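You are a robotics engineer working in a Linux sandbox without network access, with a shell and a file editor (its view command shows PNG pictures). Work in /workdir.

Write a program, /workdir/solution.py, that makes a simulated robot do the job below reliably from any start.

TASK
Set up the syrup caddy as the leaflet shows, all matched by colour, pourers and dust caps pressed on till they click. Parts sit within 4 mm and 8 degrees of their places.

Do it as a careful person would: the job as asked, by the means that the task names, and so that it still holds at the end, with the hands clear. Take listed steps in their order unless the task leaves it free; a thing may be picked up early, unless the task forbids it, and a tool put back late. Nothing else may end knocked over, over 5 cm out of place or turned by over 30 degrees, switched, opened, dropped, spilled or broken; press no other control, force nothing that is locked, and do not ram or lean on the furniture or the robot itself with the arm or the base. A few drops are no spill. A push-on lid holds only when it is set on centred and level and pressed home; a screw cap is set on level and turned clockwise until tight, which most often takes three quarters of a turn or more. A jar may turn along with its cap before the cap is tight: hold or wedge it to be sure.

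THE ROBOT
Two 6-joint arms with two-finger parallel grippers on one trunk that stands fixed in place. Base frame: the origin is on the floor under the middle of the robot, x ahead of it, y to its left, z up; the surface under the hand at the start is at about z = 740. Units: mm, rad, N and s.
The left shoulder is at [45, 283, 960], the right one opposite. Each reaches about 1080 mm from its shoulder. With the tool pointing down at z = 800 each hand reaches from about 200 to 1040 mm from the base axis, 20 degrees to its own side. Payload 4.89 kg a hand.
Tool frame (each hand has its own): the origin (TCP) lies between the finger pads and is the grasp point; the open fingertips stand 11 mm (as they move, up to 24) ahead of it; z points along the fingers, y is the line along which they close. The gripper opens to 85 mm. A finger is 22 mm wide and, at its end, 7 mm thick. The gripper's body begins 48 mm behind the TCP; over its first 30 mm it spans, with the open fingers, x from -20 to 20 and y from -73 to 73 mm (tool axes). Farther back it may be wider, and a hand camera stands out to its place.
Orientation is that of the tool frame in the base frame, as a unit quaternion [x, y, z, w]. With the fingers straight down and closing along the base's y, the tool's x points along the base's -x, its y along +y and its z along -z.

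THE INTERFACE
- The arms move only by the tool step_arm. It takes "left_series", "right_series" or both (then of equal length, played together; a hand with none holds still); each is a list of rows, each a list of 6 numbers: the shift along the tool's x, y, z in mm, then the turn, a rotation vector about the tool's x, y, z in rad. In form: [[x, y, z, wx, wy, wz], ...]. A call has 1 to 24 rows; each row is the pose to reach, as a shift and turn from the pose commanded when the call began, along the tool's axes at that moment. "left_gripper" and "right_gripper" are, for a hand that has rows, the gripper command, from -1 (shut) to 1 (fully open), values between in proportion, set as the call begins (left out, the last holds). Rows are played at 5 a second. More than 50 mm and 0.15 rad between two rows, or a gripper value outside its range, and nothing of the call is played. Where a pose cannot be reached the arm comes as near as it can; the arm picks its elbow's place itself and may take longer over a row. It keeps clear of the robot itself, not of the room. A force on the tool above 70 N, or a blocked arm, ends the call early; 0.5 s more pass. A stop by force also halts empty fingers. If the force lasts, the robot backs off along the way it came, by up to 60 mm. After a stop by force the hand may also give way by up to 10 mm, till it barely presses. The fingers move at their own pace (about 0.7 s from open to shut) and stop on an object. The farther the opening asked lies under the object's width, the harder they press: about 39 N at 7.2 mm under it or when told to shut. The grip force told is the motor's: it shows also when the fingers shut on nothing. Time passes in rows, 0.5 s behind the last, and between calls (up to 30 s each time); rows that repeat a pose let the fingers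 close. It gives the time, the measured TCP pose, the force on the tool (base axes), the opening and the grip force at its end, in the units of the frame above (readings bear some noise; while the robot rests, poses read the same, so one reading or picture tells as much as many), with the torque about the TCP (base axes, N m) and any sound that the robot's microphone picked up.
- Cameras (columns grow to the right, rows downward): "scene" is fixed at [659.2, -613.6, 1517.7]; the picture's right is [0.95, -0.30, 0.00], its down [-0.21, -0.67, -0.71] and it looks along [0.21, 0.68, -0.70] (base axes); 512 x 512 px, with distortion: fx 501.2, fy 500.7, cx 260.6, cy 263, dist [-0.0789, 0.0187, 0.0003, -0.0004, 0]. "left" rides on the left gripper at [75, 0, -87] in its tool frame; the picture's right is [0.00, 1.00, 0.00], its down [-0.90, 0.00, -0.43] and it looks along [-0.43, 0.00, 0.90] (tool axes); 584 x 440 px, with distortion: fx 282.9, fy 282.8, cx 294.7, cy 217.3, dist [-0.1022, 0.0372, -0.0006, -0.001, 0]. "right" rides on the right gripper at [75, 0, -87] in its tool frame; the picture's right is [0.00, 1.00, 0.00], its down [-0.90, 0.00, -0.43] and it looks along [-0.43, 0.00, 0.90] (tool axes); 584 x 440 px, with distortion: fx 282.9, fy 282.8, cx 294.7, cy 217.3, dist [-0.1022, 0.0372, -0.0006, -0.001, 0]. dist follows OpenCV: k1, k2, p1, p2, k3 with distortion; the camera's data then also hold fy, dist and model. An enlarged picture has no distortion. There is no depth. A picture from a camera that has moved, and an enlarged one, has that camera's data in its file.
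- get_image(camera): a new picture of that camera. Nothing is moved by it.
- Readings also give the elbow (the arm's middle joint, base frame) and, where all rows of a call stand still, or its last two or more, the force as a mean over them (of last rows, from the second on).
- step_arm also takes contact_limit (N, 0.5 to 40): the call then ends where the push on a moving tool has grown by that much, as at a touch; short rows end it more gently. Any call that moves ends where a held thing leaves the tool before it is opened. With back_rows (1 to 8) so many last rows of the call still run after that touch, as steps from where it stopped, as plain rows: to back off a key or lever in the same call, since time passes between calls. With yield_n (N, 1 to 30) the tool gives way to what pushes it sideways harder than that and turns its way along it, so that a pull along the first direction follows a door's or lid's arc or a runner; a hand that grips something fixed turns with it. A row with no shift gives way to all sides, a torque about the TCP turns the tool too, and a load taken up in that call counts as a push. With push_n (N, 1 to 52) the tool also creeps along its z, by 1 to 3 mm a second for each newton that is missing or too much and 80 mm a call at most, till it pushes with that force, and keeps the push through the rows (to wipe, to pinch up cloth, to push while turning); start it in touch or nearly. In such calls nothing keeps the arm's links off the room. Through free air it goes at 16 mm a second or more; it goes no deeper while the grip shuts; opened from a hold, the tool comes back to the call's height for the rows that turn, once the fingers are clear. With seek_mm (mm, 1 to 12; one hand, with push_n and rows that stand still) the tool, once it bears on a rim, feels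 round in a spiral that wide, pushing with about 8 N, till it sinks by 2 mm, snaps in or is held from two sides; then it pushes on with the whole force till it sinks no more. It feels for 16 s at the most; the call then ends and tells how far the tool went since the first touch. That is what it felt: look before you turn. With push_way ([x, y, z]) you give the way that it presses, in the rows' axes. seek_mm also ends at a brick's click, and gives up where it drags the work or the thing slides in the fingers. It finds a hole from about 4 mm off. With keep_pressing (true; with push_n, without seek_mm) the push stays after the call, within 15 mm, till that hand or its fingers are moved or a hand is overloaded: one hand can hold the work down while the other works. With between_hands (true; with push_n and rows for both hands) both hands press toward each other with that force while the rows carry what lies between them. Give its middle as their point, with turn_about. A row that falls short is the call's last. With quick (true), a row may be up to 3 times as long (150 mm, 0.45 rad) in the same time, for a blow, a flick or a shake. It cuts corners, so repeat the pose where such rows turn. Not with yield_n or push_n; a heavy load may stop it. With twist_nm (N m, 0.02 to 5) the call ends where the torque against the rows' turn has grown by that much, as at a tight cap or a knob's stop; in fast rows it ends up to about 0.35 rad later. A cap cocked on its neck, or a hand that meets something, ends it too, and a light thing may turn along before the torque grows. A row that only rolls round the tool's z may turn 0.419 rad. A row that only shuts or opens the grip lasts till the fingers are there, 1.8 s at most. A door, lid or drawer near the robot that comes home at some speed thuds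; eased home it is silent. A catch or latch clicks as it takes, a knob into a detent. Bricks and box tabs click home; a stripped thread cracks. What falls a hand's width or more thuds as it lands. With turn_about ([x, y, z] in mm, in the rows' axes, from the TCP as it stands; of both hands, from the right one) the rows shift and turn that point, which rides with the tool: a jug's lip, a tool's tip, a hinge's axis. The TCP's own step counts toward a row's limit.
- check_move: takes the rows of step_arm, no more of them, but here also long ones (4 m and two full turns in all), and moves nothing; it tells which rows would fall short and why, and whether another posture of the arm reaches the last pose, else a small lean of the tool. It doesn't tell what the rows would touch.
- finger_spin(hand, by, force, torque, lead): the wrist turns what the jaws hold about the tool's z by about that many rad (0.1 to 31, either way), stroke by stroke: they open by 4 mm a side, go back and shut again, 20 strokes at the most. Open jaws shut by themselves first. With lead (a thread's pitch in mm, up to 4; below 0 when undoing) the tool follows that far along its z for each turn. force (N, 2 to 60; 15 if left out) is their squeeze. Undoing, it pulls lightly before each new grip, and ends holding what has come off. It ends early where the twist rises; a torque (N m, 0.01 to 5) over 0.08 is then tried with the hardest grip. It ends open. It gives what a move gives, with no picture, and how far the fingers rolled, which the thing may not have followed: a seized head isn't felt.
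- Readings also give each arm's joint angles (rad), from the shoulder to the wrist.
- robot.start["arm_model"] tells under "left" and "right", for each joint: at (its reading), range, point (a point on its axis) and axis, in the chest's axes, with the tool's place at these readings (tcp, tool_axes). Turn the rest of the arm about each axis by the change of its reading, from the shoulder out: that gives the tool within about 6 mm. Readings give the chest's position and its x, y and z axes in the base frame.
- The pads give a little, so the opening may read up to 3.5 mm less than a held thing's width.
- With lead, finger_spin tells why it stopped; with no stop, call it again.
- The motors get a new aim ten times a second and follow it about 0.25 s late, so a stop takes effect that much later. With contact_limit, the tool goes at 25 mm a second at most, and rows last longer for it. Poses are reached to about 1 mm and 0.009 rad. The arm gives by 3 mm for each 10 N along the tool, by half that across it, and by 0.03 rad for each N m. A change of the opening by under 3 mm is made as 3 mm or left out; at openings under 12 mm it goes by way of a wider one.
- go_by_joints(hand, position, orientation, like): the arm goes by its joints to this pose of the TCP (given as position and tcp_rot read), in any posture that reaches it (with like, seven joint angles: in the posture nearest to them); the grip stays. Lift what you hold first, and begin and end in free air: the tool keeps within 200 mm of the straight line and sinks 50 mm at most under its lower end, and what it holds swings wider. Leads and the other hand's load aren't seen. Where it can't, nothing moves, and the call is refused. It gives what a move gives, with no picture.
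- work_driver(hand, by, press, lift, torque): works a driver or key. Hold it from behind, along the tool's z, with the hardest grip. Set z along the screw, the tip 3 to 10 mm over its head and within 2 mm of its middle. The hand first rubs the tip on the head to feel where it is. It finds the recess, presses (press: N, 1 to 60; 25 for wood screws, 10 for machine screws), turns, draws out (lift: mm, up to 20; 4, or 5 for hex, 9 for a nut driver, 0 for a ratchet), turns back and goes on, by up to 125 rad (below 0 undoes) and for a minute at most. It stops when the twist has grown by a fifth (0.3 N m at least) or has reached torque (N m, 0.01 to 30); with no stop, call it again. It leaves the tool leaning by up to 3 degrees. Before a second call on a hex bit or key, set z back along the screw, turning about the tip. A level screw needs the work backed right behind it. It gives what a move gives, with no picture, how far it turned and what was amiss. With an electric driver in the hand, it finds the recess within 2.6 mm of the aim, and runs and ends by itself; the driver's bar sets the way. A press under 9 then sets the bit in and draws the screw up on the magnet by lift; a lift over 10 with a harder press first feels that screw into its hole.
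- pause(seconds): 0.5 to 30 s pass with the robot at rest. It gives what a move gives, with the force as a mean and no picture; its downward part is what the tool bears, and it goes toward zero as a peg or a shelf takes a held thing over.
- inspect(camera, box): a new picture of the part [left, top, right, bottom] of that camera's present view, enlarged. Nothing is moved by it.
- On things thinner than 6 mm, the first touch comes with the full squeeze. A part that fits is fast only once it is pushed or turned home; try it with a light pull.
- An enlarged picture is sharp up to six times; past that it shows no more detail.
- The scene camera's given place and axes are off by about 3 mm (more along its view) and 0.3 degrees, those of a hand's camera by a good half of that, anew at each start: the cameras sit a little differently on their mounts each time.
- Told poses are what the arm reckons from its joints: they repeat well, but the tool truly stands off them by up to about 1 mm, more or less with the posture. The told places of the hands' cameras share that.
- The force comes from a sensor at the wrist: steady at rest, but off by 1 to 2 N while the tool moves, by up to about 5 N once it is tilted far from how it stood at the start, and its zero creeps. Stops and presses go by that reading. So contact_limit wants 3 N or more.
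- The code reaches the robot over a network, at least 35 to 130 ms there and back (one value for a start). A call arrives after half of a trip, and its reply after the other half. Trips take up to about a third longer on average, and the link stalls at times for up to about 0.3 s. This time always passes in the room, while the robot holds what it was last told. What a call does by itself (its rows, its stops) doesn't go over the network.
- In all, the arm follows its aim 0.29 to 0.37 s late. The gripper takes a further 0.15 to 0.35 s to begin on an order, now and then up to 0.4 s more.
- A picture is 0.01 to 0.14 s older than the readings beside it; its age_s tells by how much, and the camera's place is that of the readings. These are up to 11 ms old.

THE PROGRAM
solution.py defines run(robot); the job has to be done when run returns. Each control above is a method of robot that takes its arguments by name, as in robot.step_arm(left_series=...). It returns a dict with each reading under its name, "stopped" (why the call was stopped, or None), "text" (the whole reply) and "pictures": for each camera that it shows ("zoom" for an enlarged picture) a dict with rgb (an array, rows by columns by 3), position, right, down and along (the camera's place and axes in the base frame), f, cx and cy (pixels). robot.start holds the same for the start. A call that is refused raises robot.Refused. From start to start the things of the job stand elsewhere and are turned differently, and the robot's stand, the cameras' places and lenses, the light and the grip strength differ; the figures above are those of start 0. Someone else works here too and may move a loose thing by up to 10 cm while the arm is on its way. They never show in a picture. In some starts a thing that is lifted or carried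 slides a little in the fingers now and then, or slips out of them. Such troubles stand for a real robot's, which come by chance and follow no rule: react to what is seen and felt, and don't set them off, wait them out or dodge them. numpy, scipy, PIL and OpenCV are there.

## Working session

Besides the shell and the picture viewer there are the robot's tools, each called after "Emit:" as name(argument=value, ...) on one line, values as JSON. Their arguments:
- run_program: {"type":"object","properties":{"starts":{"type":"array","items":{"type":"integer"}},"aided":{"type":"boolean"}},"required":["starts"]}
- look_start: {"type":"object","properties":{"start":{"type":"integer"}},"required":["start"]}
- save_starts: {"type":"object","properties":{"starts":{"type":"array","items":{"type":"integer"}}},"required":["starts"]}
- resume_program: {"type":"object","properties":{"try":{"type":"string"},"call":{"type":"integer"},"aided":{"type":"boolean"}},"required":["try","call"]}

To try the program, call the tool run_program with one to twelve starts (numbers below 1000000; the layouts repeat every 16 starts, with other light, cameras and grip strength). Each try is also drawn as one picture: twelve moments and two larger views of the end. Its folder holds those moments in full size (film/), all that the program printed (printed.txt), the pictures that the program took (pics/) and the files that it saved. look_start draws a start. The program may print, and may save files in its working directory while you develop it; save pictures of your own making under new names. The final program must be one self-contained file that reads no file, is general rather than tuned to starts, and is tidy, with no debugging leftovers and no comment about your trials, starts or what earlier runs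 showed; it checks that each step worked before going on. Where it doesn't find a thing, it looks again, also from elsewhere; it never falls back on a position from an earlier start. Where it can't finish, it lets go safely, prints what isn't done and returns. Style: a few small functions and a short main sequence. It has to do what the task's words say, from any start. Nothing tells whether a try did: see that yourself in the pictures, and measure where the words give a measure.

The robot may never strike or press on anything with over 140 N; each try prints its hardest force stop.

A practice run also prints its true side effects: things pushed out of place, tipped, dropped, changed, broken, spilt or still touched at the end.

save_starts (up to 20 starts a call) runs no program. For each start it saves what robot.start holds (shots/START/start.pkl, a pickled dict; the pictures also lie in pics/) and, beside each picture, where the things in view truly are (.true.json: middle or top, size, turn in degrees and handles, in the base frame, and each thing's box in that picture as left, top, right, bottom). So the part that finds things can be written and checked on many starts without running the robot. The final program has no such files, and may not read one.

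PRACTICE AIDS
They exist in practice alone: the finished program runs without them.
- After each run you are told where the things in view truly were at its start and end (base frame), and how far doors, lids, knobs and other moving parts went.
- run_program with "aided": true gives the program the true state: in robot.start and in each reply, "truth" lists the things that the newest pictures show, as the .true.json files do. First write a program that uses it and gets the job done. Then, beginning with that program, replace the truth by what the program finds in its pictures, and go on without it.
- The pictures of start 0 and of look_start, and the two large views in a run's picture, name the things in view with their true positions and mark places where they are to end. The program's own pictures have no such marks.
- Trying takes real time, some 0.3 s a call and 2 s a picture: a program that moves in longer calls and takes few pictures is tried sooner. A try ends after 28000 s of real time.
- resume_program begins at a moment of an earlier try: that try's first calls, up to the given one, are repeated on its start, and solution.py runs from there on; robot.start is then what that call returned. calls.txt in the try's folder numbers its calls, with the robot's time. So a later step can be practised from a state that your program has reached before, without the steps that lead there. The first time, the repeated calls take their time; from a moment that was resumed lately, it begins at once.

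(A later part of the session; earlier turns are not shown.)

Emit:
run_program(starts=[41,42,43,44,45,46], aided=true)

```text
start 41: the program ran to its end; ended at 1399 s after 860 calls; force stops 0; side effects: sc pourer3 on the floor; picture: runs/024_start41/film.png
truly, at the start (base frame, mm): marble syrup caddy middle [869.0, 136.0, 757.0], turned -102.0 degrees; purple syrup bottle middle [770.0, 366.0, 799.0], turned -98.0 degrees; red syrup bottle middle [1024.0, 441.0, 799.0], turned -88.0 degrees; blue syrup bottle middle [873.0, 369.0, 799.0], turned -65.0 degrees; yellow syrup bottle middle [860.0, 480.0, 799.0], turned -80.0 degrees; purple pourer middle [929.0, -254.0, 776.0], turned -101.0 degrees; purple dust cap middle [735.0, -123.0, 759.0], turned -120.0 degrees; red pourer middle [950.0, -140.0, 776.0], turned -101.0 degrees; red dust cap middle [783.0, -205.0, 759.0], turned -56.0 degrees; blue pourer middle [918.0, -311.0, 776.0], turned -101.0 degrees; blue dust cap middle [729.0, -20.0, 759.0], turned -98.0 degrees; yellow pourer middle [940.0, -197.0, 776.0], turned -101.0 degrees; yellow dust cap middle [830.0, -110.0, 759.0], turned -65.0 degrees
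truly, at the end (base frame, mm): marble syrup caddy middle [869.0, 136.0, 757.0], turned -102.0 degrees; purple syrup bottle middle [900.0, 250.0, 809.0], turned -103.0 degrees; red syrup bottle middle [884.0, 173.0, 809.0], turned -103.0 degrees; blue syrup bottle middle [867.0, 95.0, 809.0], turned -102.0 degrees; yellow syrup bottle middle [850.0, 16.0, 809.0], turned -103.0 degrees; purple pourer middle [900.0, 250.0, 882.0], turned 139.0 degrees; purple dust cap middle [900.0, 250.0, 901.0], turned -98.0 degrees; red pourer middle [884.0, 173.0, 882.0], turned 71.0 degrees; red dust cap middle [884.0, 173.0, 901.0], turned -55.0 degrees; blue pourer middle [867.0, 95.0, 882.0], turned 96.0 degrees; blue dust cap middle [867.0, 95.0, 901.0], turned -110.0 degrees; yellow dust cap middle [807.0, -110.0, 759.0], turned -113.0 degrees
the blue bottle: DROPPED
the red pourer: DROPPED
the yellow pourer: DROPPED
the purple pourer: DROPPED
the blue pourer: DROPPED
the purple pourer: it isn't where it was seen
the yellow pourer: it can't be found
the purple pourer: it isn't where it was seen
the yellow pourer: it can't be found
the yellow pourer: it can't be found
the yellow pourer: it can't be found
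the yellow pourer: it can't be found
the yellow pourer: it can't be found
the yellow pourer: it can't be found
the yellow pourer: it can't be found
the yellow pourer: it can't be found
the yellow pourer: it can't be found
the yellow pourer: it can't be found
the purple dust cap: DROPPED
Not done: the yellow dust cap, the yellow pourer

start 42: the program ran to its end; ended at 1154 s after 644 calls; force stops 0; side effects: none; picture: runs/024_start42/film.png
truly, at the start (base frame, mm): marble syrup caddy middle [852.0, 138.0, 757.0], turned -113.0 degrees; purple syrup bottle middle [861.0, 359.0, 799.0], turned -114.0 degrees; red syrup bottle middle [990.0, 443.0, 799.0], turned -73.0 degrees; blue syrup bottle middle [1025.0, 362.0, 799.0], turned -72.0 degrees; yellow syrup bottle middle [877.0, 487.0, 799.0], turned -53.0 degrees; purple pourer middle [917.0, -220.0, 776.0], turned -93.0 degrees; purple dust cap middle [767.0, -85.0, 759.0], turned -124.0 degrees; red pourer middle [924.0, -105.0, 776.0], turned -93.0 degrees; red dust cap middle [753.0, -260.0, 759.0], turned -101.0 degrees; blue pourer middle [914.0, -278.0, 776.0], turned -93.0 degrees; blue dust cap middle [852.0, -66.0, 759.0], turned -72.0 degrees; yellow pourer middle [920.0, -163.0, 776.0], turned -93.0 degrees; yellow dust cap middle [842.0, -174.0, 759.0], turned -116.0 degrees
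truly, at the end (base frame, mm): marble syrup caddy middle [852.0, 138.0, 757.0], turned -113.0 degrees; purple syrup bottle middle [905.0, 245.0, 809.0], turned -113.0 degrees; red syrup bottle middle [873.0, 172.0, 809.0], turned -113.0 degrees; blue syrup bottle middle [842.0, 98.0, 809.0], turned -115.0 degrees; yellow syrup bottle middle [810.0, 25.0, 809.0], turned -114.0 degrees; purple pourer middle [905.0, 245.0, 882.0], turned 141.0 degrees; purple dust cap middle [905.0, 245.0, 901.0], turned -132.0 degrees; red pourer middle [873.0, 172.0, 882.0], turned 115.0 degrees; red dust cap middle [873.0, 172.0, 901.0], turned -79.0 degrees; blue pourer middle [842.0, 98.0, 882.0], turned -21.0 degrees; blue dust cap middle [842.0, 98.0, 901.0], turned -92.0 degrees; yellow pourer middle [889.0, -138.0, 763.0], turned -88.0 degrees; yellow dust cap middle [842.0, -174.0, 759.0], turned -116.0 degrees; beech pourer rest middle [919.0, -192.0, 751.0], turned -93.0 degrees
the blue bottle: DROPPED
the yellow bottle: DROPPED
the red pourer: DROPPED
the yellow pourer: DROPPED
the purple pourer: DROPPED
the blue pourer: DROPPED
the yellow pourer: no hand can get at it
the purple pourer: the left arm didn't get there
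the yellow pourer: no hand can get at it
the yellow pourer: no hand can get at it
the yellow pourer: no hand can get at it
the yellow pourer: no hand can get at it
the yellow pourer: no hand can get at it
the yellow pourer: no hand can get at it
the yellow pourer: no hand can get at it
the yellow pourer: no hand can get at it
the yellow pourer: no hand can get at it
the yellow pourer: no hand can get at it
Not done: the yellow dust cap, the yellow pourer

start 43: the program ran to its end; ended at 1356 s after 699 calls; force stops 0; side effects: none; picture: runs/024_start43/film.png
truly, at the start (base frame, mm): marble syrup caddy middle [927.0, 138.0, 757.0], turned -104.0 degrees; purple syrup bottle middle [747.0, 262.0, 799.0], turned -58.0 degrees; red syrup bottle middle [1056.0, 458.0, 799.0], turned -122.0 degrees; blue syrup bottle middle [940.0, 403.0, 799.0], turned -73.0 degrees; yellow syrup bottle middle [805.0, 402.0, 799.0], turned -69.0 degrees; purple pourer middle [947.0, -212.0, 776.0], turned -103.0 degrees; purple dust cap middle [875.0, -150.0, 759.0], turned -75.0 degrees; red pourer middle [974.0, -99.0, 776.0], turned -103.0 degrees; red dust cap middle [753.0, -158.0, 759.0], turned -98.0 degrees; blue pourer middle [933.0, -268.0, 776.0], turned -103.0 degrees; blue dust cap middle [857.0, -88.0, 759.0], turned -104.0 degrees; yellow pourer middle [960.0, -155.0, 776.0], turned -103.0 degrees; yellow dust cap middle [786.0, -221.0, 759.0], turned -120.0 degrees
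truly, at the end (base frame, mm): marble syrup caddy middle [927.0, 138.0, 757.0], turned -104.0 degrees; purple syrup bottle middle [961.0, 254.0, 809.0], turned -103.0 degrees; red syrup bottle middle [942.0, 176.0, 809.0], turned -103.0 degrees; blue syrup bottle middle [923.0, 98.0, 809.0], turned -105.0 degrees; yellow syrup bottle middle [903.0, 19.0, 809.0], turned -105.0 degrees; purple pourer middle [961.0, 254.0, 882.0], turned -98.0 degrees; purple dust cap middle [961.0, 254.0, 901.0], turned -60.0 degrees; red pourer middle [955.0, -90.0, 792.0], turned -100.0 degrees; red dust cap middle [753.0, -158.0, 759.0], turned -98.0 degrees; blue pourer middle [923.0, 98.0, 882.0], turned 60.0 degrees; blue dust cap middle [923.0, 98.0, 901.0], turned -120.0 degrees; yellow pourer middle [903.0, 19.0, 882.0], turned 56.0 degrees; yellow dust cap middle [903.0, 19.0, 901.0], turned -89.0 degrees
the red pourer: DROPPED
the yellow pourer: DROPPED
the purple pourer: DROPPED
the blue pourer: DROPPED
the red pourer: it isn't where it was seen
the red pourer: it isn't where it was seen
the red pourer: it isn't where it was seen
the red pourer: it isn't where it was seen
the red pourer: it isn't where it was seen
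the red pourer: it isn't where it was seen
the red pourer: it isn't where it was seen
the red pourer: it isn't where it was seen
the red pourer: it isn't where it was seen
the red pourer: it isn't where it was seen
the red pourer: it isn't where it was seen
Not done: the red dust cap, the red pourer

start 44: the program ran to its end; ended at 1159 s after 630 calls; force stops 0; side effects: none; picture: runs/024_start44/film.png
truly, at the start (base frame, mm): marble syrup caddy middle [888.0, 139.0, 757.0], turned -85.0 degrees; purple syrup bottle middle [767.0, 301.0, 799.0], turned -105.0 degrees; red syrup bottle middle [950.0, 464.0, 799.0], turned -65.0 degrees; blue syrup bottle middle [916.0, 374.0, 799.0], turned -86.0 degrees; yellow syrup bottle middle [826.0, 463.0, 799.0], turned -95.0 degrees; purple pourer middle [965.0, -234.0, 776.0], turned -91.0 degrees; purple dust cap middle [802.0, -79.0, 759.0], turned -86.0 degrees; red pourer middle [967.0, -118.0, 776.0], turned -91.0 degrees; red dust cap middle [770.0, -159.0, 759.0], turned -118.0 degrees; blue pourer middle [964.0, -292.0, 776.0], turned -91.0 degrees; blue dust cap middle [745.0, -34.0, 759.0], turned -71.0 degrees; yellow pourer middle [966.0, -176.0, 776.0], turned -91.0 degrees; yellow dust cap middle [870.0, -133.0, 759.0], turned -69.0 degrees; beech pourer rest middle [965.0, -205.0, 751.0], turned -91.0 degrees
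truly, at the end (base frame, mm): marble syrup caddy middle [888.0, 139.0, 757.0], turned -85.0 degrees; purple syrup bottle middle [883.0, 258.0, 809.0], turned -84.0 degrees; red syrup bottle middle [890.0, 179.0, 809.0], turned -86.0 degrees; blue syrup bottle middle [898.0, 98.0, 809.0], turned -84.0 degrees; yellow syrup bottle middle [905.0, 19.0, 809.0], turned -85.0 degrees; purple pourer middle [883.0, 258.0, 882.0], turned -16.0 degrees; purple dust cap middle [883.0, 258.0, 901.0], turned -98.0 degrees; red pourer middle [1148.0, -94.0, 754.0], turned 3.0 degrees; red dust cap middle [770.0, -159.0, 759.0], turned -118.0 degrees; blue pourer middle [898.0, 98.0, 882.0], turned -81.0 degrees; blue dust cap middle [898.0, 98.0, 901.0], turned -83.0 degrees; yellow pourer middle [905.0, 19.0, 882.0], turned -69.0 degrees; yellow dust cap middle [905.0, 19.0, 901.0], turned -78.0 degrees
the red pourer: DROPPED
the yellow pourer: DROPPED
the purple pourer: DROPPED
the blue pourer: DROPPED
the red pourer: no hand can get at it
the blue pourer: it slipped in the fingers
the red pourer: no hand can get at it
the blue pourer: it slipped in the fingers
the red pourer: no hand can get at it
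the red pourer: no hand can get at it
the red pourer: no hand can get at it
the red pourer: no hand can get at it
the red pourer: no hand can get at it
the red pourer: no hand can get at it
the red pourer: no hand can get at it
the red pourer: no hand can get at it
the red pourer: no hand can get at it
the yellow dust cap: DROPPED
Not done: the red dust cap, the red pourer

start 45: the program ran to its end; ended at 1187 s after 619 calls; force stops 0; side effects: none; picture: runs/024_start45/film.png
truly, at the start (base frame, mm): marble syrup caddy middle [891.0, 129.0, 757.0], turned -81.0 degrees; purple syrup bottle middle [766.0, 321.0, 799.0], turned -89.0 degrees; red syrup bottle middle [948.0, 473.0, 799.0], turned -77.0 degrees; blue syrup bottle middle [992.0, 353.0, 799.0], turned -64.0 degrees; yellow syrup bottle middle [843.0, 446.0, 799.0], turned -54.0 degrees; purple pourer middle [927.0, -216.0, 776.0], turned -103.0 degrees; purple dust cap middle [777.0, -143.0, 759.0], turned -88.0 degrees; red pourer middle [953.0, -103.0, 776.0], turned -103.0 degrees; red dust cap middle [854.0, -175.0, 759.0], turned -96.0 degrees; blue pourer middle [914.0, -272.0, 776.0], turned -103.0 degrees; blue dust cap middle [757.0, -36.0, 759.0], turned -90.0 degrees; yellow pourer middle [940.0, -159.0, 776.0], turned -103.0 degrees; yellow dust cap middle [785.0, -216.0, 759.0], turned -68.0 degrees; beech pourer rest middle [933.0, -188.0, 751.0], turned -103.0 degrees
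truly, at the end (base frame, mm): marble syrup caddy middle [891.0, 129.0, 757.0], turned -81.0 degrees; purple syrup bottle middle [879.0, 247.0, 809.0], turned -81.0 degrees; red syrup bottle middle [892.0, 169.0, 809.0], turned -83.0 degrees; blue syrup bottle middle [903.0, 89.0, 809.0], turned -83.0 degrees; yellow syrup bottle middle [914.0, 11.0, 809.0], turned -80.0 degrees; purple pourer middle [879.0, 247.0, 882.0], turned -10.0 degrees; purple dust cap middle [879.0, 247.0, 901.0], turned -97.0 degrees; red pourer middle [892.0, 169.0, 882.0], turned 170.0 degrees; red dust cap middle [892.0, 169.0, 901.0], turned -83.0 degrees; blue pourer middle [903.0, 89.0, 882.0], turned 55.0 degrees; blue dust cap middle [903.0, 89.0, 901.0], turned -102.0 degrees; yellow pourer middle [898.0, -123.0, 754.0], turned -147.0 degrees; yellow dust cap middle [780.0, -216.0, 759.0], turned -62.0 degrees; beech pourer rest middle [934.0, -187.0, 751.0], turned -103.0 degrees
the purple bottle: DROPPED
the yellow bottle: it slipped in the fingers
the red pourer: DROPPED
the yellow pourer: DROPPED
the purple pourer: DROPPED
the blue pourer: DROPPED
the yellow pourer: no hand can get at it
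the purple pourer: no hand can get at it
the yellow pourer: no hand can get at it
the purple pourer: it slipped in the fingers
the yellow pourer: no hand can get at it
the yellow pourer: no hand can get at it
the yellow pourer: no hand can get at it
the yellow pourer: no hand can get at it
the yellow pourer: no hand can get at it
the yellow pourer: no hand can get at it
the yellow pourer: no hand can get at it
the yellow pourer: no hand can get at it
the yellow pourer: no hand can get at it
Not done: the yellow dust cap, the yellow pourer

start 46: the program ran to its end; ended at 1089 s after 589 calls; force stops 0; side effects: none; picture: runs/024_start46/film.png
truly, at the start (base frame, mm): marble syrup caddy middle [919.0, 143.0, 757.0], turned -87.0 degrees; purple syrup bottle middle [800.0, 260.0, 799.0], turned -125.0 degrees; red syrup bottle middle [1052.0, 418.0, 799.0], turned -101.0 degrees; blue syrup bottle middle [925.0, 368.0, 799.0], turned -101.0 degrees; yellow syrup bottle middle [824.0, 411.0, 799.0], turned -70.0 degrees; purple pourer middle [935.0, -232.0, 776.0], turned -87.0 degrees; purple dust cap middle [733.0, -127.0, 759.0], turned -81.0 degrees; red pourer middle [930.0, -116.0, 776.0], turned -87.0 degrees; red dust cap middle [813.0, -252.0, 759.0], turned -95.0 degrees; blue pourer middle [938.0, -290.0, 776.0], turned -87.0 degrees; blue dust cap middle [806.0, -23.0, 759.0], turned -103.0 degrees; yellow pourer middle [932.0, -174.0, 776.0], turned -87.0 degrees; yellow dust cap middle [833.0, -159.0, 759.0], turned -103.0 degrees
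truly, at the end (base frame, mm): marble syrup caddy middle [919.0, 143.0, 757.0], turned -87.0 degrees; purple syrup bottle middle [917.0, 263.0, 809.0], turned -85.0 degrees; red syrup bottle middle [923.0, 185.0, 809.0], turned -88.0 degrees; blue syrup bottle middle [927.0, 104.0, 809.0], turned -86.0 degrees; yellow syrup bottle middle [933.0, 25.0, 809.0], turned -87.0 degrees; purple pourer middle [897.0, -277.0, 754.0], turned 164.0 degrees; purple dust cap middle [733.0, -127.0, 759.0], turned -81.0 degrees; red pourer middle [923.0, 185.0, 882.0], turned -68.0 degrees; red dust cap middle [923.0, 185.0, 901.0], turned -67.0 degrees; blue pourer middle [933.0, -267.0, 792.0], turned -83.0 degrees; blue dust cap middle [806.0, -23.0, 759.0], turned -103.0 degrees; yellow pourer middle [933.0, 25.0, 882.0], turned -33.0 degrees; yellow dust cap middle [933.0, 25.0, 901.0], turned -91.0 degrees; beech pourer rest middle [936.0, -201.0, 751.0], turned -87.0 degrees
the red pourer: DROPPED
the yellow pourer: DROPPED
the purple pourer: DROPPED
the blue pourer: DROPPED
the red pourer: it isn't where it was seen
the purple pourer: no hand can get at it
the blue pourer: it isn't where it was seen
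the red pourer: it didn't click
the purple pourer: no hand can get at it
the blue pourer: it isn't where it was seen
the purple pourer: no hand can get at it
the blue pourer: it isn't where it was seen
the purple pourer: no hand can get at it
the blue pourer: it isn't where it was seen
the purple pourer: no hand can get at it
the blue pourer: it isn't where it was seen
the purple pourer: no hand can get at it
the blue pourer: it isn't where it was seen
the purple pourer: no hand can get at it
the blue pourer: it isn't where it was seen
the purple pourer: no hand can get at it
the blue pourer: it isn't where it was seen
the purple pourer: no hand can get at it
the blue pourer: it isn't where it was seen
the purple pourer: no hand can get at it
the blue pourer: it isn't where it was seen
the purple pourer: no hand can get at it
the blue pourer: it isn't where it was seen
Not done: the purple dust cap, the blue dust cap, the purple pourer, the blue pourer
```

```bash
cd /workdir && python3 dev/dr.py 24 | sed -E 's/( > [0-9]+![^>]*> [^>]*){3,}/ > .../' | cut -c1-260; python3 - <<'E'
import cv2,numpy as np,glob
ims=[]
for s in (42,43,45,46):
    f=sorted(glob.glob(f'runs/024_start{s}/pics/*_right.png'))
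    im=cv2.imread(f[-1])[30:230,200:450];im=cv2.resize(im,None,fx=1.5,fy=1.5,interpolation=cv2.INTER_CUBIC);cv2.putText(im,str(s),(5,25),0,1,(255,255,255),2);ims.append(im)
cv2.imwrite('pics/a.png',np.hstack(ims))
E
```

```text
== 024_start41
  blue bottle 62: drop@864,359,754 > 864,360,799/0 > ins
  red pourer 198: drop@925,-131,772 > 864,-112,754/93 > set > 693,-204,770/0 > ins
  yellow dust cap 207: (moved) > 807,-111,759/0
  yellow pourer 217: drop@912,-186,772 > None > ...> 766!it can't be found
  purple pourer 245: drop@923,-249,772 > 927,-250,776/0 ERR[11, -5, -16] > 919,-251,770/0 ERR[3, -6, -22] > 933,-241,770/0 ERR[17, 4, -22] > 917,-260,776/0 ERR[1, -14, -16] > 382!it isn't where it was seen > 927,-250,776/0 ERR[11, -5, -16] > 920,-251,770/0 ERR
  blue pourer 274: drop@900,-288,787 > 797,-266,759/65 > set > 699,-266,770/0 > ins
  purple dust cap 800: drop@736,-77,754 > 734,-72,759/0 > ins
== 024_start42
    [426 t=750]     TEXT ['left hand out of reach, approached as far as the arm can: row 16 (row 16: joint 3 at its end (1 is at the shoulder); short by 3.0 mm and 0.122 rad)']
    [426 t=750] FOLLOW left from [ 819.5 -213.2  768.3  181.8  -35.2] to [ 679.3 -182.1  784.8    9.    58.1] ended [ 771.3 -201.3  786.8  124.9   -4.9] ease -19.07434469248751 1
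  blue bottle 95: drop@923,361,754 > 913,361,799/0 > ins
  yellow bottle 151: drop@850,434,755 > 835,342,764/91 > set > 693,299,764/92 > set > 699,300,799/0 > ins
  red pourer 288: drop@882,-92,791 > 929,31,755/93 > set > 678,110,755/93 > set > 698,124,770/0 > ins
  yellow pourer 306: drop@878,-150,772 > 887,-139,764/55 > 415!no hand can get at it
  purple pourer 325: drop@903,-223,773 > 822,-220,755/93 > set > 426!the left arm didn't get there > set > 695,-172,760/66 > set > 694,-178,770/0 > ins
  blue pourer 344: drop@889,-243,773 > 728,-380,754/93 > set > 684,-345,756/94 > set > None > 694,-347,770/0 > ins
== 024_start43
  red pourer 181: drop@963,-94,822 > 973,-87,770/0 ERR[18, 3, -22] > 959,-88,776/0 ERR[4, 2, -16] > ...> 617!it isn't where it was seen
  yellow pourer 204: drop@940,-136,772 > 856,-114,755/93 > 855,-114,755/93 > 857,-116,756/93 > set > 681,-81,755/92 > set > 694,-76,770/0 > ins
  purple pourer 223: drop@918,-211,773 > 823,-279,755/92 > set > 775,-326,770/0 > ins
  blue pourer 241: drop@915,-246,772 > None > 841,-235,756/93 > set > 684,-269,754/93 > set > 690,-257,770/0 > ins
== 024_start44
    [310 t=532]     step_arm stopped: stopped in row 6 (right hand): the held thing left the tool; the commanded pose is now the measured one heard: None
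    [310 t=532] FOLLOW right from [ 919.2 -267.1  782.7  -21.2   39.8] to [809.  102.6 925.3  -9.   40. ] ended [ 907.9 -255.1  815.   -20.6   39.8] ease 1 1
    [438 t=800]     step_arm stopped: stopped in row 11 (left hand): the held thing left the tool; the commanded pose is now the measured one heard: None
    [438 t=800] FOLLOW left from [ 693.2 -275.2  767.7  168.5  -35.1] to [ 686.7 -281.4  784.8    6.    58. ] ended [ 713.1 -189.7  785.2  125.1  -10.2] ease 1 1
  red pourer 201: drop@966,-118,771 > 1147,-95,755/92 > 272!no hand can get at it
  yellow pourer 219: drop@922,-136,772 > None > 829,-294,754/92 > set > 694,-279,755/93 > set > 700,-284,770/0 > ins
  purple pourer 246: drop@964,-233,758 > 965,-235,776/0 > ins
  blue pourer 263: drop@937,-275,772 > 923,-269,770/0 > ins > 310!it slipped in the fingers > None > 879,-246,755/93 > set > None > 692,-275,755/93 > set > 438!it slipped in the fingers > 867,-353,755/93 > set > None > 693,-298,754/93 > set > 699,-301,770/0 > 
  yellow dust cap 597: drop@840,-98,754 > 835,-92,759/0 > ins
== 024_start45
    [113 t=172]     step_arm stopped: stopped in row 7 (left hand): the held thing left the tool; the commanded pose is now the measured one heard: None
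    [113 t=172] FOLLOW left from [839.6 443.6 867.8  32.6  40. ] to [825.8   0.8 915.3   5.   40. ] ended [824.2 367.7 881.2  28.8  40.4] ease 1 1
    [456 t=871]     step_arm stopped: stopped in row 15 (left hand): the held thing left the tool; the commanded pose is now the measured one heard: None
    [456 t=871] FOLLOW left from [ 677.5 -195.   767.   165.1  -35. ] to [ 679.3 -197.1  785.4    9.    58. ] ended [ 679.1 -196.8  792.1   26.9   47.8] ease 1 1
  purple bottle 62: drop@743,270,755 > 744,271,799/0 > ins
  yellow bottle 113: > 113!it slipped in the fingers > 844,410,799/0 > ins
  red pourer 218: drop@924,-101,794 > 828,-158,755/93 > 804,-133,755/93 > set > 690,-113,755/94 > set > 691,-103,770/0 > ins
  yellow pourer 236: drop@877,-101,772 > 873,-154,755/94 > 897,-124,755/93 > 295!no hand can get at it
  purple pourer 254: drop@909,-183,776 > 873,-176,756/93 > 359!no hand can get at it > set > 677,-194,756/93 > set > 456!it slipped in the fingers > 686,-196,756/93 > set > 684,-205,756/93 > set > 692,-198,770/0 > ins
  blue pourer 276: drop@901,-237,772 > None > 824,-215,755/93 > set > 679,-253,756/93 > set > 691,-236,770/0 > ins
== 024_start46
  red pourer 178: drop@921,-108,772 > 929,-102,776/0 ERR[10, 2, -16] > 264!it isn't where it was seen > 928,-102,776/0 ERR[10, 1, -16] > ins > 342!it didn't click
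  yellow pourer 201: drop@932,-175,758 > 931,-176,776/0 > ins
  purple pourer 218: drop@891,-220,772 > None > 896,-277,755/92 > 301!no hand can get at it
  blue pourer 245: drop@931,-275,783 > 941,-277,776/0 ERR[10, -6, -16] > ...> 533!it isn't where it was seen
```

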